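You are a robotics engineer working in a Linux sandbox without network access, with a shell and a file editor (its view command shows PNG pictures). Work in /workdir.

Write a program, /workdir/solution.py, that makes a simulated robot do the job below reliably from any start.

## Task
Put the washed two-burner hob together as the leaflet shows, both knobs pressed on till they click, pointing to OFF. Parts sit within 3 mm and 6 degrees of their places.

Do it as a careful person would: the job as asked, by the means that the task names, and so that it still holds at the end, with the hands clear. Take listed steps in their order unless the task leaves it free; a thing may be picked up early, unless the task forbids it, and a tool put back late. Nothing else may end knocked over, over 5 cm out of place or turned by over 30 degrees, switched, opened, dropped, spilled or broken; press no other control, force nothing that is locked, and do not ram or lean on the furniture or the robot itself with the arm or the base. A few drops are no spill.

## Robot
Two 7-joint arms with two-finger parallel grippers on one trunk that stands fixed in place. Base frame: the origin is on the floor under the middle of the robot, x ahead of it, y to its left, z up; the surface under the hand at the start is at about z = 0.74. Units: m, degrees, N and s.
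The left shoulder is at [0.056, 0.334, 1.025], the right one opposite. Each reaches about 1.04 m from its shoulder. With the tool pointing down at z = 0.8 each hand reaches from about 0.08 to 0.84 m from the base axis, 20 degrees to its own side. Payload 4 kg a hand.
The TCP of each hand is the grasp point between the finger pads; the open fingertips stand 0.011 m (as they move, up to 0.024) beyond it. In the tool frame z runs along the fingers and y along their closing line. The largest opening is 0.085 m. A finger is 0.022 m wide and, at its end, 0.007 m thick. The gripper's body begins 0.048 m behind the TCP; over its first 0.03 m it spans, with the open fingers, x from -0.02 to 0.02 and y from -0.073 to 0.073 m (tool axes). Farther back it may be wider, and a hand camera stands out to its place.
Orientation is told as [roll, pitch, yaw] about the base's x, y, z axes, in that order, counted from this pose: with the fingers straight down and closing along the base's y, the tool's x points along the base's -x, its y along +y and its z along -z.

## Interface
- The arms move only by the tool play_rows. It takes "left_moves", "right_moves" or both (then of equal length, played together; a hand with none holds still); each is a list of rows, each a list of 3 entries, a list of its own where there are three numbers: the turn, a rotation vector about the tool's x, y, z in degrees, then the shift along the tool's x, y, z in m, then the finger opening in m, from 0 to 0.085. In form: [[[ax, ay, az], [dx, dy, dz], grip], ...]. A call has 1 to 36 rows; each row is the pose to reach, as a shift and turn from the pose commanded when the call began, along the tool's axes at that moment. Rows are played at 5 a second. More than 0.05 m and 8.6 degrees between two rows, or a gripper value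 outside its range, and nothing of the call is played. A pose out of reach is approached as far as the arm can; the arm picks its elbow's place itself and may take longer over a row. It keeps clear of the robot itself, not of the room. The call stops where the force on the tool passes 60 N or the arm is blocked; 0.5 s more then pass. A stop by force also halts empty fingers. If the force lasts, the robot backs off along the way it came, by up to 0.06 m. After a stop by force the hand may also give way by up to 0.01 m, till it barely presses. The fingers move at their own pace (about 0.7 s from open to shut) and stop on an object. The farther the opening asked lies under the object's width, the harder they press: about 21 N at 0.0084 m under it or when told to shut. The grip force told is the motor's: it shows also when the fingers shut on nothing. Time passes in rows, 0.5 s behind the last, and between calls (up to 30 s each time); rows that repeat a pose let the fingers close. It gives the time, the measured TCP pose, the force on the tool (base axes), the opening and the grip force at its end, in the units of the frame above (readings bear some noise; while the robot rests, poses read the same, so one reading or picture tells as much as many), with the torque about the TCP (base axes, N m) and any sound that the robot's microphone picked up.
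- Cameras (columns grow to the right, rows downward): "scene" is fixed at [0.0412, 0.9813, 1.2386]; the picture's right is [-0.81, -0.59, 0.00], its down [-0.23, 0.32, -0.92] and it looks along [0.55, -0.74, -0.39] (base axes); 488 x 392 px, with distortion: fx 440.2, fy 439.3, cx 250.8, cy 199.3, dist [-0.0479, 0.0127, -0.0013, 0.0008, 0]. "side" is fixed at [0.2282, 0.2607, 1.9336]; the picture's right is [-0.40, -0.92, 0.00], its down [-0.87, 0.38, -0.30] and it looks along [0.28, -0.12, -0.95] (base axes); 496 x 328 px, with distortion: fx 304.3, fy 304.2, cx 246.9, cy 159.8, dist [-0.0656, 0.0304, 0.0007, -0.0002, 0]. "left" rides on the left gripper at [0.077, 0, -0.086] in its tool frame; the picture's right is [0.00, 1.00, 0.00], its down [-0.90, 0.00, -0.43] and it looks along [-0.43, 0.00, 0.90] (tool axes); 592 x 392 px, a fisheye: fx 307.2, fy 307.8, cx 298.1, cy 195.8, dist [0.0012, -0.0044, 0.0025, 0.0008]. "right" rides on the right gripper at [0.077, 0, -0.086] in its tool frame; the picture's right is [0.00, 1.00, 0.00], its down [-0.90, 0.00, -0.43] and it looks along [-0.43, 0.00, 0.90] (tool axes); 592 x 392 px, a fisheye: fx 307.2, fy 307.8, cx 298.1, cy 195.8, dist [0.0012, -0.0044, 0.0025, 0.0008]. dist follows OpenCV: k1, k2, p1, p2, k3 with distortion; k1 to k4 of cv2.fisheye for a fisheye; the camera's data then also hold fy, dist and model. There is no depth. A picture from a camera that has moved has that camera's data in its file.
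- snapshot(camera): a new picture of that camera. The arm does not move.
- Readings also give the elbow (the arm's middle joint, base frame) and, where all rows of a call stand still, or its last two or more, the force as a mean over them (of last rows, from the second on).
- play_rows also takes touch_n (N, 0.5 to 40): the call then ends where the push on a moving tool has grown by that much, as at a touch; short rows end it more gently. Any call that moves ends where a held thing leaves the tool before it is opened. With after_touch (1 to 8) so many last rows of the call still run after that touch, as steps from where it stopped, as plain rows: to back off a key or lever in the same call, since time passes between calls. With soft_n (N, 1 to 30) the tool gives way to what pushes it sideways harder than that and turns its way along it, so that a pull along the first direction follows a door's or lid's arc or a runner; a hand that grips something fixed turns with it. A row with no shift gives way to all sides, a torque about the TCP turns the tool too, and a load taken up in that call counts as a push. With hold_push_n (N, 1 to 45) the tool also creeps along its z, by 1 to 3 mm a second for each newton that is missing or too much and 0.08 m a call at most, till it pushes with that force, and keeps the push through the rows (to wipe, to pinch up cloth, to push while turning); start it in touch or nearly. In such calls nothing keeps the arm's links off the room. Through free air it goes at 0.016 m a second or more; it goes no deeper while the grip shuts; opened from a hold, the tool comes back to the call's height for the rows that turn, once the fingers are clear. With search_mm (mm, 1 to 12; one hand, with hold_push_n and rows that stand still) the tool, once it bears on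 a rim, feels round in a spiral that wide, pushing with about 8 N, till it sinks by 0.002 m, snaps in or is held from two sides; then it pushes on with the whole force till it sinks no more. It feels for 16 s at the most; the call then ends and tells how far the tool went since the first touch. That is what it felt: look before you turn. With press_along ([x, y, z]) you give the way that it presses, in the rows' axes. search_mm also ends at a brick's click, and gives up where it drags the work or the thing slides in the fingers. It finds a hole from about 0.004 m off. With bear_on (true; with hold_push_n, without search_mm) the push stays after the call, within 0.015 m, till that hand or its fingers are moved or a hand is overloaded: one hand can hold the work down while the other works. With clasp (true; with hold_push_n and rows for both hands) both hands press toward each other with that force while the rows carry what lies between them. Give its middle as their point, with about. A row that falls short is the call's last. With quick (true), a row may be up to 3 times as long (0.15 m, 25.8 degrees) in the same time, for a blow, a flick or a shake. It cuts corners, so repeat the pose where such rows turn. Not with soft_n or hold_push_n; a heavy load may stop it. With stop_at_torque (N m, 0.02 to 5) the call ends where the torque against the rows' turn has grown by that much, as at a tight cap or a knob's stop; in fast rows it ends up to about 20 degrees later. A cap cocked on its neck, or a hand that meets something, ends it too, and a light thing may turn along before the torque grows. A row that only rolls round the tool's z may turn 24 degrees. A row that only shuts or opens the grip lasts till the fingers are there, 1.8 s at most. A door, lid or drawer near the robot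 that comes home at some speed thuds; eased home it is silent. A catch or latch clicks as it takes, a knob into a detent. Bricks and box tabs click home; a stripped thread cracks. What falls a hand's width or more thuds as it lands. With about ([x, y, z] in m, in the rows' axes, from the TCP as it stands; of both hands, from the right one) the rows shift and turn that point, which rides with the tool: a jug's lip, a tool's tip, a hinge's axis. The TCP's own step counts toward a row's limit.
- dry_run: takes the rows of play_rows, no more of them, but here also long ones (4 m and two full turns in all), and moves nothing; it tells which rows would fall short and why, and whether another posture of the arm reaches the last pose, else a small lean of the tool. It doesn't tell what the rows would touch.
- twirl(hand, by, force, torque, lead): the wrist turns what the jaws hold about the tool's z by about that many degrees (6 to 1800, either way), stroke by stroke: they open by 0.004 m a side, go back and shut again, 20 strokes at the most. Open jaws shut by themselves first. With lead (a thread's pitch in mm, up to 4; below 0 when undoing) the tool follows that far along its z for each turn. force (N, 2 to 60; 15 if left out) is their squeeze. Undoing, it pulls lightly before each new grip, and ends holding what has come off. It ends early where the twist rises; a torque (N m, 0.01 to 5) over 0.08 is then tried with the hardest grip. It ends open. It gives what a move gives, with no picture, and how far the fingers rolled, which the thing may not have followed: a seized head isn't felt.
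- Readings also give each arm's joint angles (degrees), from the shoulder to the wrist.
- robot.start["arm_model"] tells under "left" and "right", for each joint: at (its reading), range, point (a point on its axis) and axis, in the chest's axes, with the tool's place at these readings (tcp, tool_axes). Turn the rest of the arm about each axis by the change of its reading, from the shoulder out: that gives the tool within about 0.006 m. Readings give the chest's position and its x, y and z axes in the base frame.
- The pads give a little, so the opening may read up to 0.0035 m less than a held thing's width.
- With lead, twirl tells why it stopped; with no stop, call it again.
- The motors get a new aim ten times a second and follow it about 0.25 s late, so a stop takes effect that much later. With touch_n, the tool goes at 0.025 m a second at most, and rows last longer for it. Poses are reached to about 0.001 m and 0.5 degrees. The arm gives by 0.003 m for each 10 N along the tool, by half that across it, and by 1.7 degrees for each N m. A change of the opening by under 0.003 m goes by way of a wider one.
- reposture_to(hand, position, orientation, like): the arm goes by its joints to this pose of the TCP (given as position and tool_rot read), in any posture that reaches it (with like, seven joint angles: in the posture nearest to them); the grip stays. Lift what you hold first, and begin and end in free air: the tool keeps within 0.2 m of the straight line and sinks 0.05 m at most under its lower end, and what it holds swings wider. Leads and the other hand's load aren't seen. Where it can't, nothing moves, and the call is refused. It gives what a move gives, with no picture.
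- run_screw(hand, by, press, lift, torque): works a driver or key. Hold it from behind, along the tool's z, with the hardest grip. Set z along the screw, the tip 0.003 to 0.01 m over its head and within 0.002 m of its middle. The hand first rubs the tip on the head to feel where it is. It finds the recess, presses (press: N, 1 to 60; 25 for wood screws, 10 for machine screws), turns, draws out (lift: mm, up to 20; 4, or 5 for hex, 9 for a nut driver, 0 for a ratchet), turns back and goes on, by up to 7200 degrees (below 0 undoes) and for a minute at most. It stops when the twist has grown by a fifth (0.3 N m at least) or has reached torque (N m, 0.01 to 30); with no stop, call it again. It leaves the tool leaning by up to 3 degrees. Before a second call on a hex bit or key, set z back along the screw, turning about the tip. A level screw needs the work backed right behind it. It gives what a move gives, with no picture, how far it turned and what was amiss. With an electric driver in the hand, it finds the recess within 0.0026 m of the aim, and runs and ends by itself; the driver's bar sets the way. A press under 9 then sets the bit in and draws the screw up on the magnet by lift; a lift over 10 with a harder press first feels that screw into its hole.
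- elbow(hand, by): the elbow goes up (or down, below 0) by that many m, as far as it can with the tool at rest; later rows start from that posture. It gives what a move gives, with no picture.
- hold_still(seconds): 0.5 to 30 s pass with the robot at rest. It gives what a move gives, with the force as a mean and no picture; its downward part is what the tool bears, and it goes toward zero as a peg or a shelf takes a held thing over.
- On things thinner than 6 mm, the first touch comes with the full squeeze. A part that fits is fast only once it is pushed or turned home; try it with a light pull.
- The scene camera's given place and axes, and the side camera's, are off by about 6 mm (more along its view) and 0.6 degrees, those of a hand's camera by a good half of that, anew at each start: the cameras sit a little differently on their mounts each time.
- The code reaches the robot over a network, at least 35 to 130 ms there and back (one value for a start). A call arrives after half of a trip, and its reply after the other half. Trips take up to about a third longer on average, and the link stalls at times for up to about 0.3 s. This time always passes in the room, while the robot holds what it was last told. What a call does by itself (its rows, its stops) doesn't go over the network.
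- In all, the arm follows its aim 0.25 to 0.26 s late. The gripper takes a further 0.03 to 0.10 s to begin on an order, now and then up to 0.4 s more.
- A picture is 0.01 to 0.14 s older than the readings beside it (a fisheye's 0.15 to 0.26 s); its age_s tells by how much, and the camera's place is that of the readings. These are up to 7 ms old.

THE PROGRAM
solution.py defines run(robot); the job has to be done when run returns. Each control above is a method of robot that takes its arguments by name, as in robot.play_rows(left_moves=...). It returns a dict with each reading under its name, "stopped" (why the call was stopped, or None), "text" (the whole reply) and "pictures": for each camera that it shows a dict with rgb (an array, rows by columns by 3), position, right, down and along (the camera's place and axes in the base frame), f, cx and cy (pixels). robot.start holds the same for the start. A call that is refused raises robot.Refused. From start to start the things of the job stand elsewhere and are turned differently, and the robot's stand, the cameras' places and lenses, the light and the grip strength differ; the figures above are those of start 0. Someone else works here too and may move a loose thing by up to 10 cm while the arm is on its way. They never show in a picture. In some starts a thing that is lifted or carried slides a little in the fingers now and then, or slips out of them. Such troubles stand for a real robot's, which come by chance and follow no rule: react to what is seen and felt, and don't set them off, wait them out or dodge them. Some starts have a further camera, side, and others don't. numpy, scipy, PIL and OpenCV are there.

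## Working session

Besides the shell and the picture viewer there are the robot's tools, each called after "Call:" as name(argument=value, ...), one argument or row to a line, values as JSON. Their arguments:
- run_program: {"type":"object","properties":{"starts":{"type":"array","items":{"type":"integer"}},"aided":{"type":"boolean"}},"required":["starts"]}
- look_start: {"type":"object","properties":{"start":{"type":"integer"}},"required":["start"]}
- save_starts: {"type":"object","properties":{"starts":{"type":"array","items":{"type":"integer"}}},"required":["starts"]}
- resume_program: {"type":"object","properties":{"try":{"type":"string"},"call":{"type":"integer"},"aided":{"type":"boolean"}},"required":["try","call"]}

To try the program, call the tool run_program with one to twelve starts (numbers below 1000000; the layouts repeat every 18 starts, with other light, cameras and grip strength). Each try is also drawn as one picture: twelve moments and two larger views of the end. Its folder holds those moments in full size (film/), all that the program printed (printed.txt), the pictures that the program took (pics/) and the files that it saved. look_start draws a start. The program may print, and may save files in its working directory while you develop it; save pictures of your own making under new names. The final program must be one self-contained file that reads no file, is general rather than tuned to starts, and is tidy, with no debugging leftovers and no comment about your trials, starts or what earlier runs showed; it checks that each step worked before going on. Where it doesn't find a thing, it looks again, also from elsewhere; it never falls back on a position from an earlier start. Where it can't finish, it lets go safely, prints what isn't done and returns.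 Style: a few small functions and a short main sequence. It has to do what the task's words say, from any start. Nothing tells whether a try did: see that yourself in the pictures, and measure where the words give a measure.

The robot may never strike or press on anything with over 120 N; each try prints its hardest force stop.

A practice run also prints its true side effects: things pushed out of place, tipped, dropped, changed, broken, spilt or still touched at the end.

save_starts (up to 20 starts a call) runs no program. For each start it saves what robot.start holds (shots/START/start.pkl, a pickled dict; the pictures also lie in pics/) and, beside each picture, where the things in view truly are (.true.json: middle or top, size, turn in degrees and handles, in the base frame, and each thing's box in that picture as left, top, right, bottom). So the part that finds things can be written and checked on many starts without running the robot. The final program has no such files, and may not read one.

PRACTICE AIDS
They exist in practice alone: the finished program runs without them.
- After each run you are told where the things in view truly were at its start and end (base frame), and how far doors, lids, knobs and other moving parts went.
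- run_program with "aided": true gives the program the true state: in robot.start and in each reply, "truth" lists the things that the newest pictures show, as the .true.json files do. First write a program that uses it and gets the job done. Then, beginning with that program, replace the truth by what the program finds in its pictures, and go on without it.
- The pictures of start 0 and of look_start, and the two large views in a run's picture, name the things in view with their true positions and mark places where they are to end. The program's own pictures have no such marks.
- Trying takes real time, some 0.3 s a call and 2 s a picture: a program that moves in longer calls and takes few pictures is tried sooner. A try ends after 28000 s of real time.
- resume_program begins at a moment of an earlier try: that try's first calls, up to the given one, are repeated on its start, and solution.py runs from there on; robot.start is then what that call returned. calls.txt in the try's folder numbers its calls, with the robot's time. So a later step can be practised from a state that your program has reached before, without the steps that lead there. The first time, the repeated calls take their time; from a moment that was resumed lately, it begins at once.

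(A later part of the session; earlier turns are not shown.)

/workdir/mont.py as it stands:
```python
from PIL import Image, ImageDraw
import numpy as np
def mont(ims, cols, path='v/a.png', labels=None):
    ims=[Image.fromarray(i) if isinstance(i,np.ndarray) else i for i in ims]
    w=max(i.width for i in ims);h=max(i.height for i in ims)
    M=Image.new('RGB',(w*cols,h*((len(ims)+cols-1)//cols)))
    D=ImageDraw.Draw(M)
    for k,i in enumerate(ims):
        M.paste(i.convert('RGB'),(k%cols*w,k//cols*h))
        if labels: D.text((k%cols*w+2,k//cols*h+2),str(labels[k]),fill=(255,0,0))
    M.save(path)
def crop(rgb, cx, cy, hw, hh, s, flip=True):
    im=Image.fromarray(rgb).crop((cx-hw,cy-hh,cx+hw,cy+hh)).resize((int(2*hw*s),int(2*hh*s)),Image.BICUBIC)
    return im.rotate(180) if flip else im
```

```bash
cd /workdir && cat src/b_view.py src/c_parts.py
```

```text
class View:
    """A hand camera's picture, with the camera's place corrected by the calibrated mount."""

    def __init__(self, shot, mount):
        self.shot = shot
        self.rgb = shot['rgb'].astype(np.float32)
        self.set_mount(mount)
        self.clear = self.clear_of_hand()

    def set_mount(self, mount):
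        axes = np.array([self.shot[k] for k in ('right', 'down', 'along')], float).T
        self.eye = np.asarray(self.shot['position'], float) + axes @ mount[:3]
        self.axes = axes @ turn(mount[3:], 1.0)

    def project(self, points):
        x, y, z = np.moveaxis((points - self.eye) @ self.axes, -1, 0)
        r = np.hypot(x, y) + 1e-12
        angle = np.arctan2(r, z)
        scale = angle * np.polyval([*self.shot['dist'][::-1], 1.0], angle ** 2) / r
        return np.stack([self.shot['f'] * x * scale + self.shot['cx'],
                         self.shot['fy'] * y * scale + self.shot['cy']], -1)

    def clear_of_hand(self):
        """A mask of the pixels that the gripper does not cover."""
        half, tip = self.shot['width'] / 2, fingertip(self.shot['width'])
        links = [[(0.0115, half, half + 0.008, tip), (0.0115, half, half + 0.008, tip - 0.04)],
                 [(0.008, half, half + 0.015, tip - 0.005), (0.008, half, half + 0.015, tip - 0.04)],
                 [(0.014, half, half + 0.018, tip - 0.036), (0.02, half - 0.003, half + 0.035, tip - 0.048),
                  (0.02, 0.008, 0.078, -0.085)],
                 [(0.018, 0.0, 0.03, -0.046), (0.038, 0.0, 0.04, -0.09)]]
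        mask = np.ones(self.rgb.shape[:2], np.uint8)
        for link in links:
            for side in (-1, 1):
                corners = np.array([[x, side * y, z] for dx, y0, y1, z in link
                                    for x in (-dx, dx) for y in np.linspace(y0, y1, 4)])
                outline = self.project(self.shot['tcp'] + corners @ self.shot['R'].T)
                cv2.fillConvexPoly(mask, cv2.convexHull(np.round(outline).astype(np.int32)), 0)
        rows, columns = np.indices(mask.shape)
        mask[np.hypot(columns - self.shot['cx'], rows - self.shot['cy']) > 1.05 * self.shot['f']] = 0
        return cv2.erode(mask, np.ones((7, 7), np.uint8), borderValue=0)

    def sees(self, pixels):
        return map_coordinates(self.clear, [pixels[..., 1], pixels[..., 0]], order=0) > 0

    def colours(self, pixels):
        return np.stack([map_coordinates(self.rgb[..., k], [pixels[..., 1], pixels[..., 0]], order=1, mode='nearest')
                         for k in range(3)], -1)

    def unfold(self, origin, axes, shape):
        """A plane as a map whose rows go along its x axis and columns along its y axis, and where it is seen."""
        grid = origin + np.moveaxis(np.indices(shape), 0, -1) @ axes.T[:2] * CELL
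        pixels = self.project(grid).astype(np.float32)
        return cv2.remap(self.rgb, pixels, None, cv2.INTER_LINEAR), cv2.remap(self.clear, pixels, None, cv2.INTER_NEAREST)


def circle(radius, z, facing=0, inward=False, step=0):
    """Edge samples in mm: point, normal, the side they show from (1 near, -1 far, 0 all), brightness step outward."""
    count = int(np.clip(radius * 3, 20, 120))
    out = np.array([unit(a) for a in np.arange(count) * 360 / count])
    return np.hstack([(radius * out + z * UP) / 1000, -out if inward else out, np.tile([facing, step], (count, 1))])


def band(radius, low, high, inward=False):
    """The outline of a round wall: its lower edge on the near side, its upper edge on the far side."""
    return np.vstack([circle(radius, low, 1, inward), circle(radius, high, -1, inward)])


def spoke(angle, start, end, half_width, z, facing=0, step=0):
    """The two long edges of a bar that points away from the middle."""
    return np.array([[*((r * unit(angle) + half_width * unit(angle + side) + z * UP) / 1000), *unit(angle + side),
                      facing, step] for r in np.linspace(start, end, 12) for side in (-90, 90)])


def placed(edges, centre, R):
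    """Edge samples of a shape, carried to a pose."""
    return np.hstack([centre + edges[:, :3] @ R.T, edges[:, 3:6] @ R.T, edges[:, 6:]])


def edge_profiles(view, edges, span, spacing=0.5):
    """For the samples in sight: index, pixel, the picture's normal, and how edge-like it is along that normal."""
    points, normals = edges[:, :3], edges[:, 3:6]
    pixels = view.project(points)
    sight = view.eye - points
    facing = np.sum(normals * sight, 1) / np.linalg.norm(sight, axis=1)
    index = np.flatnonzero((edges[:, 6] * facing >= 0) & view.sees(pixels))
    points, normals, pixels = points[index], normals[index], pixels[index]
    along = view.project(points + 1e-4 * np.cross(UP, normals)) - pixels
    across = along[:, ::-1] * [1, -1] / np.linalg.norm(along, axis=1, keepdims=True)
    across *= np.sign(np.sum(across * (view.project(points + 1e-4 * normals) - pixels), 1, keepdims=True))
    offsets = np.arange(-span - 2, span + 2 + spacing / 2, spacing)
    probes = pixels[:, None] + offsets[:, None] * across[:, None]
    colours = view.colours(probes)
    slope = gaussian_filter1d(colours, 0.7 / spacing, axis=1, order=1) / spacing
    strength = np.linalg.norm(slope, axis=2) * view.sees(probes)
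    strength[slope.sum(2) * edges[index, 7:8] < 0] = 0
    margin = int(2 / spacing)
    return index, pixels, across, offsets[margin:-margin], strength[:, margin:-margin]


def match_edges(view, edges, span):
    """The picture's edge next to each sample: index, pixel and normal, and how many samples were in sight."""
    index, pixels, across, offsets, strength = edge_profiles(view, edges, span)
    peaks = (strength[:, 1:-1] >= strength[:, :-2]) & (strength[:, 1:-1] > strength[:, 2:]) & (strength[:, 1:-1] > 2.0)
    merit = peaks * np.sqrt(strength[:, 1:-1]) * np.exp(-(offsets[1:-1] / span) ** 2)
    rows = np.flatnonzero(merit.max(1, initial=0) > 0)
    best = merit[rows].argmax(1) + 1
    before, peak, after = (strength[rows, best + k] for k in (-1, 0, 1))
    offset = offsets[best] + 0.25 * (before - after) / (before - 2 * peak + after)
    return index[rows], pixels[rows] + offset[:, None] * across[rows], across[rows], len(index)


def fit(views, model, guess, spread, spans=(5, 3, 2, 1.5)):
    """Fit model(x), which gives edge samples, to the pictures. Gives x and the share of samples that lie on an edge."""
    guess, spread = np.asarray(guess, float), np.asarray(spread, float)
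    x = np.zeros(len(guess))

    def misses(x, matches):
        edges = model(guess + x * spread)
        return np.concatenate([np.sum((view.project(edges[index, :3]) - pixels) * across, 1)
                               for view, (index, pixels, across, _) in zip(views, matches)])

    def residuals(x, matches, scale):
        miss = misses(x, matches)
        return np.concatenate([np.sign(miss) * scale * np.sqrt(np.log1p((miss / scale) ** 2)), 0.7 * x])

    for span in spans:
        edges = model(guess + x * spread)
        matches = [match_edges(view, edges, span) for view in views]
        x = least_squares(residuals, x, args=(matches, span / 4), method='lm', max_nfev=12 * (len(x) + 1),
                          xtol=1e-4, ftol=1e-4).x
    on_edge = np.sum(np.abs(misses(x, matches)) < 0.8)
    return guess + x * spread, on_edge / max(sum(match[3] for match in matches), 0.15 * len(edges))


@dataclass(eq=False)
class Kind:
    """A kind of part. Lengths in m, heights from the part's foot; rings and spokes are its edge samples."""
    name: str
    family: str
    radius: float
    height: float
    rings: np.ndarray
    spokes: np.ndarray

    @property
    def edges(self):
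        return np.vstack([self.rings, self.spokes])


def kind(name, radius, height, rings, spokes=()):
    return Kind(name, name.split()[-1], radius / 1000, height / 1000, np.vstack(rings), np.reshape(spokes, (-1, 8)))


KINDS = {k.name: k for k in [
    kind('big cup', 30, 37, [circle(30, 37), circle(30, 27, 1), circle(23.3, 36.4), circle(5.8, 27.2, step=1)]),
    kind('small cup', 24, 37, [circle(24, 37), circle(24, 27, 1), circle(17.3, 36.4), circle(5.8, 27.2, step=1)]),
    kind('big crown', 30, 17, [circle(29.1, 16.7), circle(29.85, 6, 1), circle(16.5, 16.6, -1, True)]),
    kind('small crown', 24, 17, [circle(23.15, 16.7), circle(23.85, 6, 1), circle(11.55, 16.6, -1, True)]),
    kind('big disc', 30, 14, [band(30, 5.5, 11.6)]),
    kind('small disc', 24, 14, [band(24, 5.5, 11.6)]),
    kind('dish', 78, 13, [band(77.85, 11, 11.7), circle(62.55, 12.1), circle(62.45, 3.5, 1, True),
                          circle(34.95, 2.5), circle(35, -0.4, 1, True)]),
    kind('rest', 73, 46, [band(73, 8.3, 18), band(66, 8.3, 18, True)],
         [spoke(a, 38, 62, 2.45, z, facing) for a in (0, 90, 180, 270) for z, facing in ((38, 1), (45.7, -1))]),
    kind('knob', 17, 22, [circle(14.5, 22, 1, step=-1), circle(15.2, 22, -1), circle(17.7, 0, 1)],
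         [spoke(0, 2, 13, 1.62, 22.2, step=-1)])]}


@dataclass(eq=False)
class Part:
    """A part as seen: the middle of its foot, its axes, and the share of its edges that were found."""
    kind: Kind
    p: np.ndarray
    R: np.ndarray
    share: float


def edge_field(view, origin, axes, shape):
    """The edges on a plane, as complex numbers: twice their direction, and a sharpness below 1."""
    colours, seen = view.unfold(origin, axes, shape)
    colours = cv2.GaussianBlur(colours, (0, 0), 0.7)
    slope = (cv2.Sobel(colours, -1, 0, 1) + 1j * cv2.Sobel(colours, -1, 1, 0)) / 8
    energy = np.sum(np.abs(slope) ** 2, 2)
    around = np.maximum(cv2.dilate(energy, np.ones((3, 3), np.uint8)), 2.5 * cv2.blur(energy, (7, 7)))
    return seen * np.sum(slope ** 2, 2) / (around + 16)


def likely_places(view, shapes, centre, axes, reach, count=16):
    """For each shape, the scores and places where its edges match best when it stands on a plane round centre."""
    half = int((reach + max(np.abs(edges[:, :2]).max() for edges in shapes)) / CELL)
    origin, shape = centre - axes @ [half * CELL, half * CELL, 0], (2 * half + 1, 2 * half + 1)
    within = np.abs(np.indices(shape) - half).max(0) * CELL <= reach
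    fields = {}
    for edges in shapes:
        levels, cells = np.round(edges[:, 2] / 0.002), np.round(edges[:, :2] / CELL).astype(int)
        size = np.abs(cells).max()
        score = np.zeros(shape, np.float32)
        for level in set(levels):
            if level not in fields:
                fields[level] = edge_field(view, origin + 0.002 * level * axes[:, 2], axes, shape)
            stencil = np.zeros((2 * size + 1, 2 * size + 1), np.complex64)
            np.add.at(stencil, tuple((cells + size).T), (levels == level) * (edges[:, 3] + 1j * edges[:, 4]) ** 2)
            score += sum(cv2.filter2D(part(fields[level]).copy(), -1, part(stencil).copy()) for part in (np.real, np.imag))
        score *= within / np.sum(np.where(edges[:, 6] == 0, 1.0, 0.5))
        peaks = np.argwhere((score == maximum_filter(score, 5)) & (score > 0.12))
        yield sorted(((score[i, j], origin + axes @ [i * CELL, j * CELL, 0]) for i, j in peaks), key=lambda peak: -peak[0])[:count]


def ring_colours(view, p, R, radius, z, count=72):
    """The colours all round a circle of a part; not a number where the hand hides them."""
    ring = np.array([radius * unit(a) + z * UP for a in np.arange(count) * 360 / count])
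    pixels = view.project(p + ring @ R.T)
    return np.where(view.sees(pixels)[:, None], view.colours(pixels), np.nan)


def looks_like(view, kind, p, R):
    """Whether a pose shows this kind's looks: a crown is brass, a cup has a hole, a disc is plain, a knob is marked."""
    if kind.family in ('dish', 'rest'):
        return True
    face = np.array([ring_colours(view, p, R, r * kind.radius, kind.height - 0.001, 36)
                     for r in np.linspace(0.05, 0.85, 9)])
    floor = kind.height - 0.01 * (kind.family == 'cup')
    middle, around = (ring_colours(view, p, R, r, floor).mean(1) for r in (0.002, 0.0095))
    if np.isnan(face).mean() > 0.3 or np.isnan(around).any():
        return False
    red, green, blue = np.moveaxis(face, -1, 0)
    brass = np.nanpercentile((np.minimum(red, green) - blue) / (green + 10), 88) > 0.25
    plain = np.percentile(np.nan_to_num(np.abs(np.diff(np.log(face.mean(2) + 15), 2, axis=0))).max(0), 75) < 0.16
    holed = middle.mean() < 0.6 * np.median(around)
    marked = gaussian_filter1d(around, 1, mode='wrap').max() > 1.2 * (np.percentile(around, 80) + 4)
    return {'crown': brass, 'cup': holed and not brass, 'disc': plain, 'knob': marked and not brass}[kind.family]


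def spoke_turn(view, kind, p, R):
    """How far a knob's mark or a rest's arms are turned from the x axis of R."""
    if kind.family == 'knob':
        tones = sum(ring_colours(view, p, R, r, kind.height, 120).mean(1) for r in (0.006, 0.009, 0.012))
        return 3.0 * np.argmax(gaussian_filter1d(np.nan_to_num(tones), 2, mode='wrap'))
    angles = np.arange(0, 90, 2.0)
    strengths = [np.sum(np.minimum(edge_profiles(view, placed(kind.spokes, p, R @ turn(UP, a)), 0.5)[4].max(1), 25))
                 for a in angles]
    return angles[np.argmax(strengths)]


def measure(views, kind, p, R, spread, spans=(4, 2.5, 1.5)):
    """Fit a part's pose. spread tells how unsure it is: shifts along and turns about the axes of R."""
    def pose(x):
        return p + R @ x[:3], R @ turn(x[3:], 1.0)

    x, share = fit(views, lambda x: placed(kind.edges, *pose(x)), np.zeros(6), spread, spans)
    return Part(kind, *pose(x), share)


def gap(a, b):
    """The level distance between two places."""
    return np.linalg.norm(a[:2] - b[:2])


def distinct(parts):
    """Of parts that claim the same spot, the one that was seen best."""
    kept = []
    for part in sorted(parts, key=lambda part: -part.share - 2 * part.kind.radius):
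        if all(gap(part.p, other.p) > 0.8 * min(part.kind.radius + other.kind.radius, 0.06) for other in kept):
            kept.append(part)
    return kept


def confirm(view, kind, p, R, tilt):
    """The part that a rough pose belongs to, or None. tilt is how unsure its slant is, in degrees."""
    if not looks_like(view, kind, p, R):
        return None
    if len(kind.spokes):
        R = R @ turn(UP, spoke_turn(view, kind, p, R))
    part = measure([view], kind, p, R, [0.003, 0.003, 0.001 + tilt / 1000, tilt, tilt, 5], (4 + tilt, 4, 2.5, 1.5))
    if part.share > (0.75 if kind.family == 'disc' else 0.55) and looks_like(view, kind, part.p, part.R):
        return part


def find_parts(view, kinds, centre, reach, allowed):
    """The parts that stand upright on the level of centre, up to reach away from it along x and y."""
    places = likely_places(view, [kind.rings for kind in kinds], centre, np.eye(3), reach)
    found = [confirm(view, kind, p, np.eye(3), 0.1) for kind, best in zip(kinds, places) for _, p in best if allowed(p)]
    return distinct(filter(None, found))


def find_askew(view, kind, planes, reach):
    """The best sighting of a part that stands on one of the planes (a point and axes each), or None."""
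    places = [(score, p, R) for centre, R in planes
              for score, p in next(likely_places(view, [kind.rings], centre, R, reach, 3))
              if looks_like(view, kind, p, R)]
    places.sort(key=lambda place: -place[0])
    found = [confirm(view, kind, p, R, 4) for _, p, R in places[:8]]
    return max(filter(None, found), key=lambda part: part.share, default=None)


def tilts(step, rings):
    """No tilt, and rings of tilts to all sides."""
    return [turn(unit(60 * k / max(ring, 1)), step * ring) for ring in range(rings + 1) for k in range(max(6 * ring, 1))]
```

```bash
cd /workdir && cat src/d_hob.py src/e_plan.py src/f_job.py
```

```text
WELL_RIM = circle(65.85, 0, step=1)
SOCKETS = {'big': np.vstack([circle(23.55, -18.15, step=-1), circle(20.05, -18.15, step=1)]),
           'small': np.vstack([circle(19.55, -18.15, step=-1), circle(16.0, -18.15, step=1)])}
WASHER = band(12, 0, 2)


class Hob:
    """The hob's frame: midway between the wells on the top plate, x to the back, y to the left."""

    def __init__(self, p, yaw, big_side=1):
        self.p, self.yaw, self.R, self.big_side = np.asarray(p, float), yaw, turn(UP, yaw), big_side
        self.table = self.p[2] - HOB_HEIGHT

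    def point(self, local):
        return self.p + self.R @ local

    def local(self, p):
        return (p - self.p) @ self.R

    def size(self, side):
        return 'big' if side == self.big_side else 'small'

    def edges(self, details=True):
        """The edge samples of the bare hob."""
        edges = [placed(WELL_RIM, self.point(WELL * [1, side, 1]), self.R) for side in (1, -1)]
        for side in (1, -1) * details:
            edges.append(placed(SOCKETS[self.size(side)], self.point(WELL * [1, side, 1]), self.R))
            edges.append(placed(WASHER, self.point(STEM * [1, side, 1]), self.R))
        return np.vstack(edges)


def find_hob(views):
    """The hob, told by its two dark wells, or None."""
    wells = []
    for view in views:
        below = at_height(view.eye + 0.1 * view.axes[:, 2], TABLE + HOB_HEIGHT)
        for _, p in next(likely_places(view, [WELL_RIM], below, np.eye(3), 0.3, 6)):
            inner, middle, outer = (ring_colours(view, p, np.eye(3), r, 0).mean(1) for r in (0.04, 0.058, 0.074))
            if np.mean(np.maximum(inner, middle) < 0.7 * outer) > 0.6 and all(gap(p, well) > 0.02 for well in wells):
                wells.append(p)
    fits = [fit(views, lambda x: Hob(x[:3], x[3]).edges(False), [*(a + b) / 2, heading(a - b) - 90],
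                [0.005, 0.005, 0.005, 2], (8, 5, 3))
            for a in wells for b in wells if a[1] > b[1] and abs(gap(a, b) - 2 * WELL[1]) < 0.02]
    if fits:
        x = max(fits, key=lambda result: result[1])[0]
        return Hob(x[:3], x[3])


def calibrate(shots, hob):
    """Fit the camera's mount and the hob's pose together, to pictures of the wells taken from several sides."""
    views = [View(shot, np.zeros(6)) for shot in shots]

    def refine(x, big_side, details, spans):
        def model(x):
            for view in views:
                view.set_mount(x[:6])
            return Hob(x[6:9], x[9], big_side).edges(details)

        return (*fit(views, model, x, [0.004] * 3 + [0.5] * 3 + [0.005] * 3 + [1], spans), big_side)

    rough = refine([*np.zeros(6), *hob.p, hob.yaw], 1, False, (14, 8, 4, 2))[0]
    x, share, big_side = max((refine(rough, side, True, (3, 2, 1.5)) for side in (1, -1)), key=lambda result: result[1])
    return x[:6], Hob(x[6:9], x[9], big_side), share


@dataclass
class Handling:
    """How a family of parts is gripped and seated, in m: the fingertips' height over the part's foot, the width
    between the pads (0 for the diameter), the tool's largest lean in degrees, the foot's final height over the
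    hob's top, and how far above that the part first meets its seat."""
    tip: float
    width: float
    lean: float
    seat: float
    entry: float


HANDLING = {'cup': Handling(0.023, 0, 24, -0.030, 0.012),
            'dish': Handling(0.008, 0.017, 16, -0.011, 0.018),
            'crown': Handling(0.0065, 0, 24, 0.001, 0.006),
            'disc': Handling(0.0055, 0, 16, 0.013, 0.005),
            'rest': Handling(0.029, 0.005, 48, -0.006, 0.014),
            'knob': Handling(0.009, 0.0316, 16, 0.002, 0.010)}


@dataclass(eq=False)
class Grasp:
    """A way to take a part: the arm, the tool's pose, the opening to come with, and the part's axes on its seat."""
    arm: Arm
    p: np.ndarray
    R: np.ndarray
    opening: float
    final: np.ndarray


def grip_width(kind):
    return HANDLING[kind.family].width or 2 * kind.radius


def grip_poses(part):
    """Tool poses that grip a part, with their lean: round its middle, on a dish's rim or on a rest's arm."""
    family = part.kind.family
    handling = HANDLING[family]
    for yaw in range(0, 360, 90 if family == 'rest' else 15):
        upright = part.R @ tool_axes(yaw)
        spots = {'dish': [0.0695 * upright[:, 1], -0.0695 * upright[:, 1]], 'rest': [-0.055 * upright[:, 0]]}
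        for spot in spots.get(family, [0]):
            for lean in np.arange(-handling.lean, handling.lean + 1, 8):
                R = upright @ turn([0, 1, 0], lean)
                yield part.p + spot + handling.tip * part.R[:, 2] - fingertip(grip_width(part.kind)) * R[:, 2], R, lean


def hand_spheres(opening):
    """The hand as spheres in the tool's frame: x, y, z and radius."""
    half, tip = opening / 2, fingertip(opening)
    finger = [(0.007, half + 0.004, tip - 0.004, 0.004), (0.005, half + 0.007, tip - 0.013, 0.007),
              (0.005, half + 0.007, tip - 0.03, 0.007), (0.007, half + 0.02, tip - 0.052, 0.013),
              (0.006, 0.03 + 0.66 * half, -0.066, 0.015)]
    return np.array([(a * x, b * y, z, r) for x, y, z, r in finger for a in (-1, 1) for b in (-1, 1)]
                    + [(0, 0, -0.095, 0.045), (0, 0, -0.17, 0.05), (0, 0, -0.25, 0.055), (*CAMERA_IN_TOOL, 0.028)])


def clearance(p, R, opening, hob, others):
    """The least room between the hand and the hob, the leaflet that stands behind it, and other parts."""
    spheres = hand_spheres(opening)
    centres = p + spheres[:, :3] @ R.T
    x, y, z = hob.local(centres).T
    gaps = [[np.abs(x + 0.02) - 0.147, np.abs(y) - 0.25, z],
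            [0.89 * (0.16 - x) + 0.45 * (z + HOB_HEIGHT), np.abs(y) - 0.27, z - 0.2]]
    gaps += [[np.linalg.norm((centres - other.p)[:, :2], axis=1) - other.kind.radius,
              centres[:, 2] - other.p[2] - other.kind.height] for other in others]
    return min(np.min(np.linalg.norm(np.maximum(sides, 0), axis=0) - spheres[:, 3]) for sides in gaps)


def plan_grasp(arms, part, seat, turns, others):
    """The easiest way to take a part to the seat given in the hob's frame, where it may end in any of the turns."""
    best, best_cost = None, np.inf
    opening = min(grip_width(part.kind) + 0.02, OPEN)
    for arm in arms:
        hob = arm.hob
        target = hob.point(seat)
        for p, R, lean in grip_poses(part):
            cost = (arm.strain(p, R) + arm.strain(p + (hob.p[2] + CLEAR - part.p[2]) * UP, R) + (lean / 16) ** 2
                    + 0.002 * abs(arm.wrist_turn(p, R) - arm.wrist_turn(arm.p, arm.R)) + 2 * abs(target[1] - arm.shoulder[1]))
            if cost < best_cost:
                cost += max(0.0, 3 - clearance(p, R, opening, hob, others) / 0.005) ** 3
            for angle in turns if cost < best_cost else []:
                final = hob.R @ turn(UP, angle)
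                spin = final @ part.R.T
                there, axes = target + spin @ (p - part.p), spin @ R
                total = (cost + arm.strain(there, axes) + arm.strain(there + (CLEAR - seat[2]) * UP, axes)
                         + 0.003 * abs(arm.wrist_turn(there, axes) - arm.wrist_turn(p, R)))
                if total < best_cost:
                    best, best_cost = Grasp(arm, p, R, opening, final), total
    if best: best.cost = best_cost  # DEBUG
    return best


class Bench:
    """The two arms, the parts that lie about, and the parts that are seated (in the hob's frame)."""

    def __init__(self, robot):
        self.arms = [Arm(robot, 'left'), Arm(robot, 'right')]
        self.loose, self.seated = [], {}

    def use(self, arm):
        for other in self.arms:
            if other is not arm and not other.parked:
                other.park()

    def survey_pictures(self, arm, shift=0.0):
        self.use(arm)
        shots = []
        for x, y, lean in ((0.42, 0.45, 0), (0.68, 0.45, -12), (0.68, 0.15, -12), (0.42, 0.13, 0)):
            arm.travel(np.array([x - shift, arm.side * (y + shift), 1.05]), tool_axes(arm.side * 20, 0, lean), 1.0)
            shots.append(arm.picture())
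        return shots

    def get_bearings(self):
        """Look over the table, find the hob, calibrate both hand cameras on its wells, and list the parts."""
        for arm in self.arms:
            arm.park()
        for shift in (0.0, 0.08):
            shots = {arm: self.survey_pictures(arm, shift) for arm in self.arms}
            hob = find_hob([View(shot, np.zeros(6)) for arm in self.arms for shot in shots[arm]])
            if hob:
                break
        else:
            raise Trouble('the hob was not found')
        for arm in self.arms[::-1]:
            self.use(arm)
            close = []
            for twist, lean in ((10, 15), (90, 25), (180, 5), (270, 15)):
                arm.travel(*arm.viewpoint(hob.point(WELL * arm.side), twist, lean, 0.2), hob.p[2] + CLEAR + 0.02)
                close.append(arm.picture())
            arm.mount, arm.hob, share = calibrate(shots[arm] + close, hob)
            note('cal', arm.name, arm.mount * ([1000] * 3 + [1] * 3), arm.hob.p * 1000, arm.hob.yaw, arm.hob.big_side, share)  # DEBUG
            if share < 0.6:
                raise Trouble(f'the {arm.name} camera could not be calibrated')
        self.loose = distinct([part for arm in self.arms for shot in shots[arm]
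                               for part in self.parts_in(arm, View(shot, arm.mount), shot['tcp'] + [0.03, 0, 0], 0.3)])
        note('seen', len(self.loose), sorted((round(float(part.share), 2), part.kind.name) for part in self.loose)[:3])  # DEBUG

    def parts_in(self, arm, view, centre, reach):
        """The loose parts that a picture shows on the table."""
        def on_table(p):
            x, y, _ = arm.hob.local(p)
            return x < -0.167 or abs(y) > 0.25

        return find_parts(view, KINDS.values(), at_height(centre, arm.hob.table), reach, on_table)

    def go(self, arm, p, R):
        """Travel above everything on the hob, and round the front of the leaflet."""
        self.use(arm)
        height = max(p[2], min(arm.aim_p[2], 0.95))
        start, end = arm.hob.local(arm.aim_p), arm.hob.local(p)
        if abs(start[1] - end[1]) > 0.1:
            for x, y, _ in (start, end):
                if x > 0.06:
                    arm.travel(at_height(arm.hob.point([0.03, y, 0]), height), arm.aim_R if y == start[1] else R, height)
        arm.travel(p, R, height)

    def approach(self, kind, side, seat, turns):
        """Bring a hand over a part of this kind and make sure that it lies there. Gives the part and the grasp."""
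        for _ in range(6):
            choice = [part for part in self.loose if part.kind is kind]
            if not choice:
                raise Trouble(f'no {kind.name} was found')
            part = max(choice, key=lambda part: side * part.p[1])
            grasp = plan_grasp(self.arms, part, seat, turns, [other for other in self.loose if other is not part])
            if not grasp:
                raise Trouble(f'the {kind.name} is out of reach')
            arm = grasp.arm
            above = grasp.p + (arm.hob.p[2] + CLEAR - part.p[2]) * UP
            if looked is arm and np.linalg.norm(above - arm.p) < 0.02 if _ else False:
                return part, grasp
            arm.grip = OPEN
            self.go(arm, above, grasp.R)
            view, looked = arm.look(), arm
            seen = self.parts_in(arm, view, part.p, 0.15)
            note('look', kind.name, arm.name, part.p, [(q.kind.name, round(float(q.share), 2), round(gap(q.p, part.p) * 1000)) for q in seen])  # DEBUG
            self.loose = seen + [old for old in self.loose if old is not part
                                 and all(gap(old.p, new.p) > 0.03 for new in seen)]
        raise Trouble(f'the {kind.name} keeps moving')

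    def pick(self, part, grasp):
        """Grip a part and lift it clear. Gives its pose in the tool's frame."""
        arm = grasp.arm
        lift = (arm.hob.p[2] + CLEAR - part.p[2]) * UP
        arm.grip = grasp.opening
        arm.move(grasp.p + lift, grasp.R)
        arm.move(grasp.p + 0.05 * UP)
        stopped = arm.glide(grasp.p, step=0.005, touch_n=4)
        note('down', stopped, (arm.p - grasp.p) * 1000, 'lean', slant(-grasp.R), 'twist', arm.wrist_turn(grasp.p, grasp.R))  # DEBUG
        if np.linalg.norm(arm.p - grasp.p) > 0.003:
            raise Trouble(f'the fingers met something on the way down to the {part.kind.name}')
        arm.set_grip(0)
        held = Part(part.kind, (part.p - arm.p) @ arm.R, arm.R.T @ part.R, part.share)
        held.p[1] = ((part.p - grasp.p) @ grasp.R)[1]
        note('grip', arm.width * 1000, arm.force)  # DEBUG
        if abs(arm.width - grip_width(part.kind)) > 0.004:
            raise Trouble(f'the fingers did not get hold of the {part.kind.name}')
        self.loose.remove(part)
        arm.move(grasp.p + lift, step=0.02)
        return held

    def in_hand(self, arm, held):
        """Measure anew how a part lies in the fingers."""
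        view = arm.look()
        p, R = arm.p + arm.R @ held.p, arm.R @ held.R
        part = measure([view], held.kind, p, R, [0.002, 0.002, 0.002, 3, 3, 5 if len(held.kind.spokes) else 0.01], (8, 5, 3, 2, 1.5))
        note('in hand', (part.p - p) @ arm.R * 1000, Rotation.from_matrix(arm.R.T @ part.R @ R.T @ arm.R).as_rotvec(degrees=True), part.share, 'w', arm.width * 1000)  # DEBUG
        LOG[-1].update(part=(part.kind.name, part.p, part.R), guess=(p, R))  # DEBUG
        if part.share < 0.5:
            raise Trouble(f'the {held.kind.name} is not seen in the fingers')
        return Part(held.kind, (part.p - arm.p) @ arm.R, arm.R.T @ part.R, part.share)

    def place(self, grasp, held, seat):
        """Carry a part over its seat, lower it in and let go."""
        arm, handling = grasp.arm, HANDLING[held.kind.family]
        target = arm.hob.point(seat)

        def tool_pose(rise):
            R = grasp.final @ held.R.T
            return target + rise * UP - R @ held.p, R

        def miss():
            return arm.p + arm.R @ held.p - target

        self.go(arm, *tool_pose(CLEAR - seat[2]))
        held = self.in_hand(arm, held)
        arm.move(*tool_pose(handling.entry + 0.01), step=0.015)
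        for rise in (0.006, 0.003):
            note('above', miss() * 1000)  # DEBUG
            arm.move(arm.aim_p - miss() + (handling.entry + rise) * UP, step=0.002)
        note('above', miss() * 1000)  # DEBUG
        stopped = arm.glide(arm.aim_p - miss() - 0.004 * UP, step=0.002, touch_n=6)
        note('seat', bool(stopped), miss() * 1000, arm.force, arm.reply.get('sound'))  # DEBUG
        if held.kind.family == 'knob' or miss()[2] > 0.0045:
            arm.play([(arm.aim_p, arm.aim_R)] * 3, hold_push_n=25 if held.kind.family == 'knob' else 10, search_mm=3, press_along=(-UP @ arm.aim_R).tolist())
            note('press', miss() * 1000, arm.force, arm.reply['stopped'], {k: v for k, v in arm.reply.items() if not k.startswith(('left', 'right', 'chest', 'truth', 'text', 'pictures'))})  # DEBUG
        arm.set_grip(grip_width(held.kind) + 0.014)
        arm.move(arm.aim_p + 0.012 * UP, step=0.006)
        arm.move(tool_pose(CLEAR - seat[2])[0])
        arm.set_grip(OPEN)

    def check(self, arm, kind, seat, final):
        """Look at a part on its seat. Gives it as it lies."""
        view = arm.look()
        target = arm.hob.point(seat)
        part = measure([view], kind, target, final, [0.002, 0.002, 0.002, 3, 3, 5 if len(kind.spokes) else 0.01], (6, 4, 2, 1.5))
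        note('check', (part.p - target) * 1000, Rotation.from_matrix(part.R @ final.T).as_rotvec(degrees=True), part.share)  # DEBUG
        LOG[-1].update(part=(part.kind.name, part.p, part.R), guess=(target, final))  # DEBUG
        for t in TRUTH[0] or []:  # DEBUG
            if gap(np.array(t['centre']), target) < 0.03 and kind.family in t['name']: note('   truth', t)  # DEBUG
        return part

    def fit_part(self, family, side):
        kind = KINDS.get(family) or KINDS[f'{self.arms[0].hob.size(side)} {family}']
        TAG[0] = f'{kind.name} {side}'; note('=====', TAG[0])  # DEBUG
        seat = (STEM if family == 'knob' else WELL) * [1, side, 1] + HANDLING[family].seat * UP
        turns = {'knob': [0], 'rest': [45, 135, 225, 315]}.get(family, range(0, 360, 15))
        part, grasp = self.approach(kind, side, seat, turns)
        self.place(grasp, self.pick(part, grasp), seat)
        self.check(grasp.arm, kind, seat, grasp.final)


def run(robot):
    bench = Bench(robot)
    try:
        bench.get_bearings()
        for family in HANDLING:
            for side in (1, -1):
                try:
                    bench.fit_part(family, side)
                except Trouble as trouble:
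                    note('TROUBLE', trouble)
                    for arm in bench.arms:
                        if not arm.parked:
                            arm.set_grip(OPEN); arm.glide(at_height(arm.aim_p, 0.95)); arm.picture()
        for arm in bench.arms:
            arm.park()
    except Trouble as trouble:
        print(trouble)
    finally:  # DEBUG
        pickle.dump(LOG, open('log.pkl', 'wb')); pickle.dump(ERR, open('err.pkl', 'wb'))  # DEBUG
```

View /workdir/start0/pics/000_scene.png

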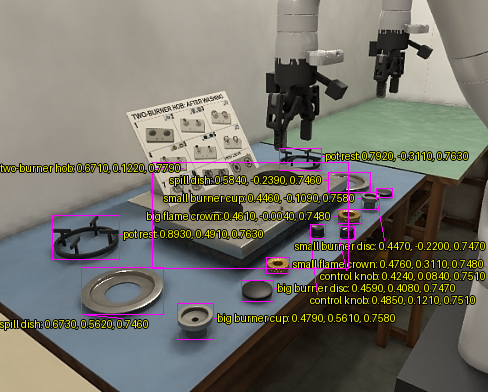

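```bash
cd /workdir && ls runs runs/012* runs/012*/film | head -80; cat runs/012*/printed.txt | cut -c1-220 | head -150; cat dev.py ov.py exp1.py
```

```text
runs:
002_start0
003_start11
004_start11
005_start11
006_start11
007_start0
007_start15
008_start0
008_start15
009_start13
009_start14
009_start4
009_start6
010_start2
011_start2
012_start2
013_start11

runs/012_start2:
calls.txt
err.pkl
film
film.png
log.pkl
pics
printed.txt
solution.py

runs/012_start2/film:
00_0s.png
01_24s.png
02_52s.png
03_78s.png
04_116s.png
05_154s.png
06_193s.png
07_242s.png
08_303s.png
09_357s.png
10_443s.png
11_535s.png
[60s #12] cal right [ 3.1  1.9  2.7  0.2 -0.4 -0. ] [641.3  72.2 806.6] -0.008 1 0.926
[93s #16] cal left [-0.618 -0.798 -0.493 -0.258 -0.1   -0.145] [642.3  73.4 805.4] 0.017 1 0.953
[93s #16] seen 12 [(0.87, 'big crown'), (0.88, 'rest'), (0.9, 'rest')]
[93s #16] ===== big cup 1
[110s #17] look big cup left [0.422 0.312 0.74 ] [('big disc', 1.0, 104), ('small crown', 0.95, 148), ('big cup', 0.88, 0)]
[116s #17] down stopped in row 11 (left hand): the force on the tool changed by as much as was asked; the commanded pose now lies on the row's line, as far along as the tool got [-0.6 -0.1  8.5] lean 0.006 twist 198.702
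[116s #17] TROUBLE the fingers met something on the way down to the big cup
[120s #18] ===== small cup -1
[135s #19] look small cup right [ 0.372 -0.168  0.739] [('small disc', 1.0, 103), ('big crown', 0.96, 120), ('small cup', 0.94, 2), ('dish', 0.9, 228)]
[142s #19] down None [ 1.08  -0.028  0.131] lean 0.005 twist 58.033
[144s #19] grip 47.6 [ 0.2  0.  -0.2]
[150s #20] in hand [-0.288 -0.624  0.663] [0.256 0.412 0.001] 0.729 w 47.6
[152s #20] above [ 1.1 -0.2 21.7]
[153s #20] above [-0.2  0.2 18.4]
[154s #20] above [-0.3  0.4 14.6]
[157s #20] seat False [ 0.335 -0.243  0.719] [-2.8  0.   3.3] None
[164s #21] check [ 0.005 -0.409  0.938] [-0.546  0.596 -0.   ] 0.877
[164s #21]    truth {'name': 'small burner cup', 'centre': [0.642, -0.062, 0.794], 'size': [0.048, 0.048, 0.037], 'yaw': 13.0, 'tilt': 0, 'foot_top_z': [0.776, 0.813]}
[164s #21] ===== dish 1
[174s #22] look dish left [0.562 0.514 0.739] [('dish', 0.85, 0)]
[180s #22] down None [0.212 0.407 0.242] lean 0.061 twist 59.055
[182s #22] grip 16.8 [ 0.6 -0.4  0.8]
[187s #23] in hand [-1.461 -0.586  0.717] [ 0.461 -0.716 -0.003] 0.357 w 16.1
[187s #23] TROUBLE the dish is not seen in the fingers
[191s #24] ===== dish -1
[202s #25] look dish right [ 0.535 -0.327  0.74 ] [('small disc', 0.88, 147), ('dish', 0.84, 1)]
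[209s #25] down None [-0.081  0.404 -0.002] lean 0.014 twist 73.528
[210s #25] grip 16.1 [0.7 0.2 0.4]
[211s #25] STOP stopped in row 4 (right hand): the held thing left the tool; the commanded pose is now the measured one
[211s #25] TROUBLE the right arm did not get to [ 0.469 -0.345  0.894]: stopped in row 4 (right hand): the held thing left the tool; the commanded pose is now the measured one
[215s #26] ===== big crown 1
[226s #27] look big crown left [ 0.399 -0.051  0.74 ] [('knob', 0.98, 93), ('knob', 0.94, 99), ('big crown', 0.91, 2)]
[232s #27] down None [-0.486  0.322 -1.165] lean 0.01 twist 63.584
[234s #27] grip 59.4 [0.5 0.  0.1]
[240s #28] in hand [ 0.581 -0.353 -0.947] [ 0.01   0.555 -0.001] 0.842 w 59.4
[242s #28] above [ 0.6  0.  15.5]
[243s #28] above [-0.2  0.4 12.3]
[244s #28] above [-0.4 -1.7  8.7]
[246s #28] seat False [ 0.1  1.6 -4.9] [ 0.7  0.4 -1.5] None
[251s #29] check [-1.079  0.542  0.093] [ 0.422  0.217 -0.   ] 0.38
[251s #29]    truth {'name': 'big flame crown', 'centre': [0.64, 0.212, 0.796], 'size': [0.06, 0.06, 0.017], 'yaw': -51.0, 'tilt': 0, 'foot_top_z': [0.788, 0.805]}
[251s #29] ===== small crown -1
[263s #30] look small crown right [0.404 0.166 0.739] [('knob', 0.98, 132), ('knob', 0.92, 131), ('small crown', 0.89, 2), ('big cup', 0.79, 83)]
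[269s #30] down None [-1.164  0.625 -0.392] lean 0.001 twist 40.403
[271s #30] grip 47.0 [-0.2  0.3  0.3]
[278s #31] in hand [-0.159 -0.234 -0.903] [-0.262  1.128  0.   ] 0.82 w 47.0
[279s #31] above [-0.5 -0.9 17.4]
[280s #31] above [ 0.4  1.4 10.6]
[281s #31] above [ 0.3 -0.6  8.9]
[284s #31] seat True [ 0.575 -0.549  1.339] [ 0.2 -0.2  0.3] None
[289s #32] check [ 0.323 -0.605  0.306] [-0.33   0.491  0.   ] 0.699
[289s #32]    truth {'name': 'small flame crown', 'centre': [0.641, -0.063, 0.815], 'size': [0.048, 0.048, 0.017], 'yaw': -122.0, 'tilt': 0, 'foot_top_z': [0.807, 0.824]}
[289s #32] ===== big disc 1
[301s #33] look big disc left [0.383 0.409 0.74 ] [('big disc', 1.0, 0)]
[307s #33] down None [-0.062 -0.369  0.718] lean 0.009 twist 62.26
[309s #33] grip 59.5 [-0.1  0.  -0.1]
[315s #34] in hand [-1.079 -0.334  0.416] [-0.162 -0.412  0.   ] 0.985 w 59.5
[317s #34] above [-1.5 -0.1 15.8]
[318s #34] above [ 2.4  0.2 11.7]
[320s #34] above [ 0.9 -0.4  7.5]
[321s #34] seat False [-0.9  0.7 -3.1] [-0.1 -0.1 -0.6] None
[327s #35] check [ 0.2 -0.9  2. ] [-0.  -4.8  0. ] 0.378
[327s #35]    truth {'name': 'big burner disc', 'centre': [0.64, 0.205, 0.81], 'size': [0.06, 0.06, 0.014], 'yaw': -90.0, 'tilt': 3, 'foot_top_z': [0.801, 0.819]}
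[327s #35] ===== small disc -1
[338s #36] look small disc right [ 0.401 -0.267  0.74 ] [('dish', 0.81, 145)]
[338s #36] TROUBLE no small disc was found
[342s #37] ===== rest 1
[352s #38] look rest left [0.783 0.463 0.74 ] [('rest', 0.85, 2)]
[359s #39] look rest left [0.785 0.464 0.739] [('rest', 0.86, 0)]
[366s #39] down None [ 0.051 -0.95   0.667] lean 8.039 twist 227.233
[367s #39] grip 4.7 [-0.7 -0.6  0.1]
[373s #40] in hand [-2.5  0.8  1.8] [ 0.2 -2.6 -0.1] 0.973 w 4.7
[375s #40] above [ 0.3 -0.4 24. ]
[376s #40] above [ 0.6  0.3 19.8]
[377s #40] above [-0.3  0.2 16.7]
[380s #40] seat True [ 0.2 -0.7  1.5] [ 0.1 -0.7 -2.1] None
[386s #41] check [-0.7  0.   2.5] [0.294 0.848 0.128] 0.717
[386s #41]    truth {'name': 'pot rest', 'centre': [0.641, 0.208, 0.824], 'size': [0.146, 0.146, 0.046], 'yaw': -90.0, 'tilt': 0, 'foot_top_z': [0.801, 0.847]}
[386s #41] ===== rest -1
[404s #42] look rest right [ 0.746 -0.352  0.74 ] [('rest', 0.94, 1)]
[411s #42] down None [-1.6  0.3 -1.2] lean 0.095 twist 176.457
[412s #42] grip 5.0 [1.4 0.  0.2]
[418s #43] in hand [-3.7  0.9  4.4] [-1.  -5.  -0.3] 0.818 w 5.0
[420s #43] above [-2.8  1.8 22.8]
[422s #43] above [ 1.5 -1.1 19.4]
[423s #43] above [-0.5 -0.  16.8]
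[426s #43] seat False [ 0.831 -0.376 -1.315] [-0.7 -0.7  1.6] None
[431s #44] check [ 1. -0. -3.] [-0.872 -0.238  0.485] 0.797
[431s #44]    truth {'name': 'pot rest', 'centre': [0.642, -0.062, 0.821], 'size': [0.146, 0.146, 0.046], 'yaw': 90.0, 'tilt': 0, 'foot_top_z': [0.798, 0.844]}
[431s #44] ===== knob 1
[445s #45] look knob left [0.436 0.038 0.74 ] [('knob', 0.93, 2), ('knob', 0.93, 59)]
[452s #45] down None [ 0.783  0.182 -0.748] lean 0.011 twist 218.967
[453s #45] grip 32.5 [ 0.1  0.2 -0.1]
[462s #46] in hand [-3.  -0.7  0.8] [ 0.041  1.07  -0.928] 0.919 w 32.5
[464s #46] above [ 0.2  0.  21. ]
[465s #46] above [ 0.6  0.1 15.9]
[466s #46] above [-0.5 -0.4 13.1]
[469s #46] seat True [ 0.104  0.586 -0.696] [ 0.7 -0.3  0. ] None
[482s #46] STOP stopped in row 3 (left hand): it sank and bears again, or is held from two sides; the commanded pose is now the measured one
[482s #46] press [ 0.4  1.  -2.1] [-0.3  0.5  0.5] stopped in row 3 (left hand): it sank and bears again, or is held from two sides; the commanded pose is now the measured one {'stopped': 'stopped in row 3 (left hand): i
[487s #47] check [ 0.058  0.276 -1.094] [-1.024  0.437 -0.573] 0.967
[487s #47]    truth {'name': 'control knob', 'centre': [0.507, 0.123, 0.819], 'size': [0.034, 0.034, 0.022], 'yaw': -93.0, 'tilt': 0, 'foot_top_z': [0.808, 0.83]}
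[487s #47] ===== knob -1
[491s #48] look knob left [0.378 0.039 0.739] [('knob', 0.93, 0)]
[497s #48] down None [-0.5  1.9 -1.4] lean 0.002 twist 83.923
[498s #48] grip 32.6 [ 0.  -0.1 -0.3]
[509s #49] in hand [2.5 0.5 1. ] [ 0.811  1.218 -1.48 ] 0.821 w 32.6
[510s #49] above [-0.7  1.9 17.1]
[511s #49] above [-0.2 -1.2 16.6]
[512s #49] above [ 0.9 -0.1 13.6]
[515s #49] seat True [ 0.2 -0.5  6.3] [-0.9 -0.1 -0.1] None
[517s #49] STOP stopped in row 3 (left hand): it sank and bears again, or is held from two sides; the commanded pose is now the measured one
[517s #49] press [-0.3   -0.579 -1.363] [-0.2  0.6  0.7] stopped in row 3 (left hand): it sank and bears again, or is held from two sides; the commanded pose is now the measured one {'stopped': 'stopped in row 3 (left ha
[522s #50] check [-0.3 -0.5 -1.6] [ 0.698 -0.769 -0.156] 0.901
[522s #50]    truth {'name': 'control knob', 'centre': [0.507, 0.023, 0.819], 'size': [0.034, 0.034, 0.022], 'yaw': -90.0, 'tilt': 0, 'foot_top_z': [0.808, 0.83]}
import glob, pickle, sys
from mont import *
src=''.join(open(f).read() for f in sorted(glob.glob('/workdir/src/*.py')))
exec(compile(src,'src','exec'))
np.set_printoptions(precision=2, suppress=True, linewidth=200)
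def datasets():
    return {f.split('/')[1]:pickle.load(open(f,'rb')) for f in sorted(glob.glob('runs/*/data.pkl'))}
def overlay(view, edges, s=3, pad=15, gamma=1.0, mask=False):
    index,pix,_,_,_=edge_profiles(view,edges,2)
    allp=view.project(edges[:,:3])
    lo=np.maximum(np.floor(allp.min(0))-pad,0).astype(int); hi=np.minimum(np.ceil(allp.max(0))+pad,view.rgb.shape[1::-1]).astype(int)
    im=(255*(view.rgb/255)**gamma).astype(np.uint8)
    if mask: im[view.clear==0]=im[view.clear==0]//2+np.array([0,80,0],np.uint8)
    im=im[lo[1]:hi[1],lo[0]:hi[0]]
    if s>20: s=s/max(im.shape)
    im=cv2.resize(im,None,fx=s,fy=s,interpolation=cv2.INTER_CUBIC)
    for p in pix:
        q=((p-lo+0.5)*s-0.5).round().astype(int); cv2.circle(im,tuple(q),1,(255,0,0),-1)
    return im
def kname(n):
    w=n.split()
    return (w[0]+' ' if w[0] in('big','small') else '')+w[-1]
def truth_parts(T):
    return [(kname(t['name']),np.array([t['centre'][0],t['centre'][1],t['foot_top_z'][0]]),t) for t in T if 'hob' not in t['name']]
def circ(radius, z, facing=0, inward=False, step=0, count=60):
    out = np.array([unit(a) for a in np.arange(count) * 360 / count])
    return np.hstack([(radius * out + z * UP) / 1000, -out if inward else out, np.tile([facing, step], (count, 1))])
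exec(open('dev.py').read())
# usage: ov.py run idx...
L=pickle.load(open(sys.argv[1]+'/log.pkl','rb'))
ims=[];labs=[]
for i in sys.argv[2:]:
    s=L[int(i)-1]; v=View(s,s['mount'])
    if 'part' in s:
        n,p,R=s['part']; ims.append(overlay(v,placed(KINDS[n].edges,p,R),s=440,pad=14,gamma=0.7))
    else: ims.append(cv2.resize(s['rgb'],None,fx=0.74,fy=0.74,interpolation=cv2.INTER_AREA))
    labs.append(f"{i} {s['tag']}")
mont(ims,min(4,len(ims)),labels=labs)

def droop(arm, held):
    view = arm.look()
    g = arm.p + fingertip(arm.width) * arm.R[:, 2]
    p, R = arm.p + arm.R @ held.p, arm.R @ held.R
    best = None
    for a in range(-30, 31, 5):
        T = turn(arm.R[:, 0], a)
        q = measure([view], held.kind, g + T @ (p - g), T @ R, [0.002, 0.002, 0.002, 3, 3, 0.01], (8, 5, 3, 2))
        if best is None or q.share > best.share: best = q
    LOG[-1].update(part=(best.kind.name, best.p, best.R))
    out = (g - best.p); out[2] = 0; out /= np.linalg.norm(out)
    return f'droop {-np.degrees(np.arcsin(best.R[:, 2] @ out)):.1f} side {np.degrees(np.arcsin(best.R[:, 2] @ np.cross(UP, out))):.1f} share {best.share:.2f} w {arm.width * 1000:.1f} F {arm.reply[arm.name + "_finger_force"]} f {arm.force}'

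def run(robot):
    bench = Bench(robot)
    try:
        bench.get_bearings()
        arm = bench.arms[0]
        part = max([p for p in bench.loose if p.kind.name == 'dish'], key=lambda p: p.p[1])
        for tip, alpha, grip in [(8, 0, 0), (4.5, 0, 0), (10, 0, 0), (6, 15, 0), (6, 25, 0), (4.5, 30, 0), (8, 12, 0), (8, 0, 0.012), (6, -10, 0)]:
            TAG[0] = f'{tip} {alpha} {grip}'
            R0 = tool_axes(arm.bearing(part.p) + 90)
            out = R0[:, 1] * np.sign(R0[:, 1] @ (arm.shoulder - part.p))
            arm.grip = OPEN
            arm.travel(part.p + 0.0695 * out + 0.15 * UP, R0, 0.88)
            part = [q for q in bench.parts_in(arm, arm.look(), part.p, 0.2) if q.kind.name == 'dish'][0]
            part.p[2] = arm.hob.table
            R = turn(np.cross(out, UP), alpha) @ R0
            y = R[:, 1] * np.sign(R[:, 1] @ out)
            p = part.p + 0.0625 * out + tip / 1000 * UP + 0.008 * y - 0.0242 * R[:, 2]
            arm.grip = 0.026
            arm.move(p + 0.03 * UP, R)
            arm.glide(p + 0.004 * UP, step=0.005, touch_n=3)
            st = arm.glide(arm.aim_p + p - arm.p, step=0.002, touch_n=3)
            note('=== tip', tip, 'alpha', alpha, 'grip', grip, 'toolz.out', R[:, 2] @ out, bool(st), (arm.p - p) * 1000)
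            arm.set_grip(grip)
            held = Part(part.kind, (part.p - arm.p) @ arm.R, arm.R.T @ part.R, 1)
            note('closed', arm.width * 1000, arm.force)
            arm.glide(p + 0.04 * UP, step=0.01)
            note(droop(arm, held))
            arm.glide(p + 0.04 * UP + 0.06 * out); arm.glide(p + 0.04 * UP); arm.read(robot.hold_still(seconds=5))
            note(droop(arm, held))
            arm.glide(p + 0.002 * UP, step=0.005, touch_n=6)
            arm.set_grip(0.028)
            arm.glide(p + 0.03 * UP)
    except Trouble as trouble:
        print(trouble)
    finally:
        pickle.dump(LOG, open('log.pkl', 'wb'))
```

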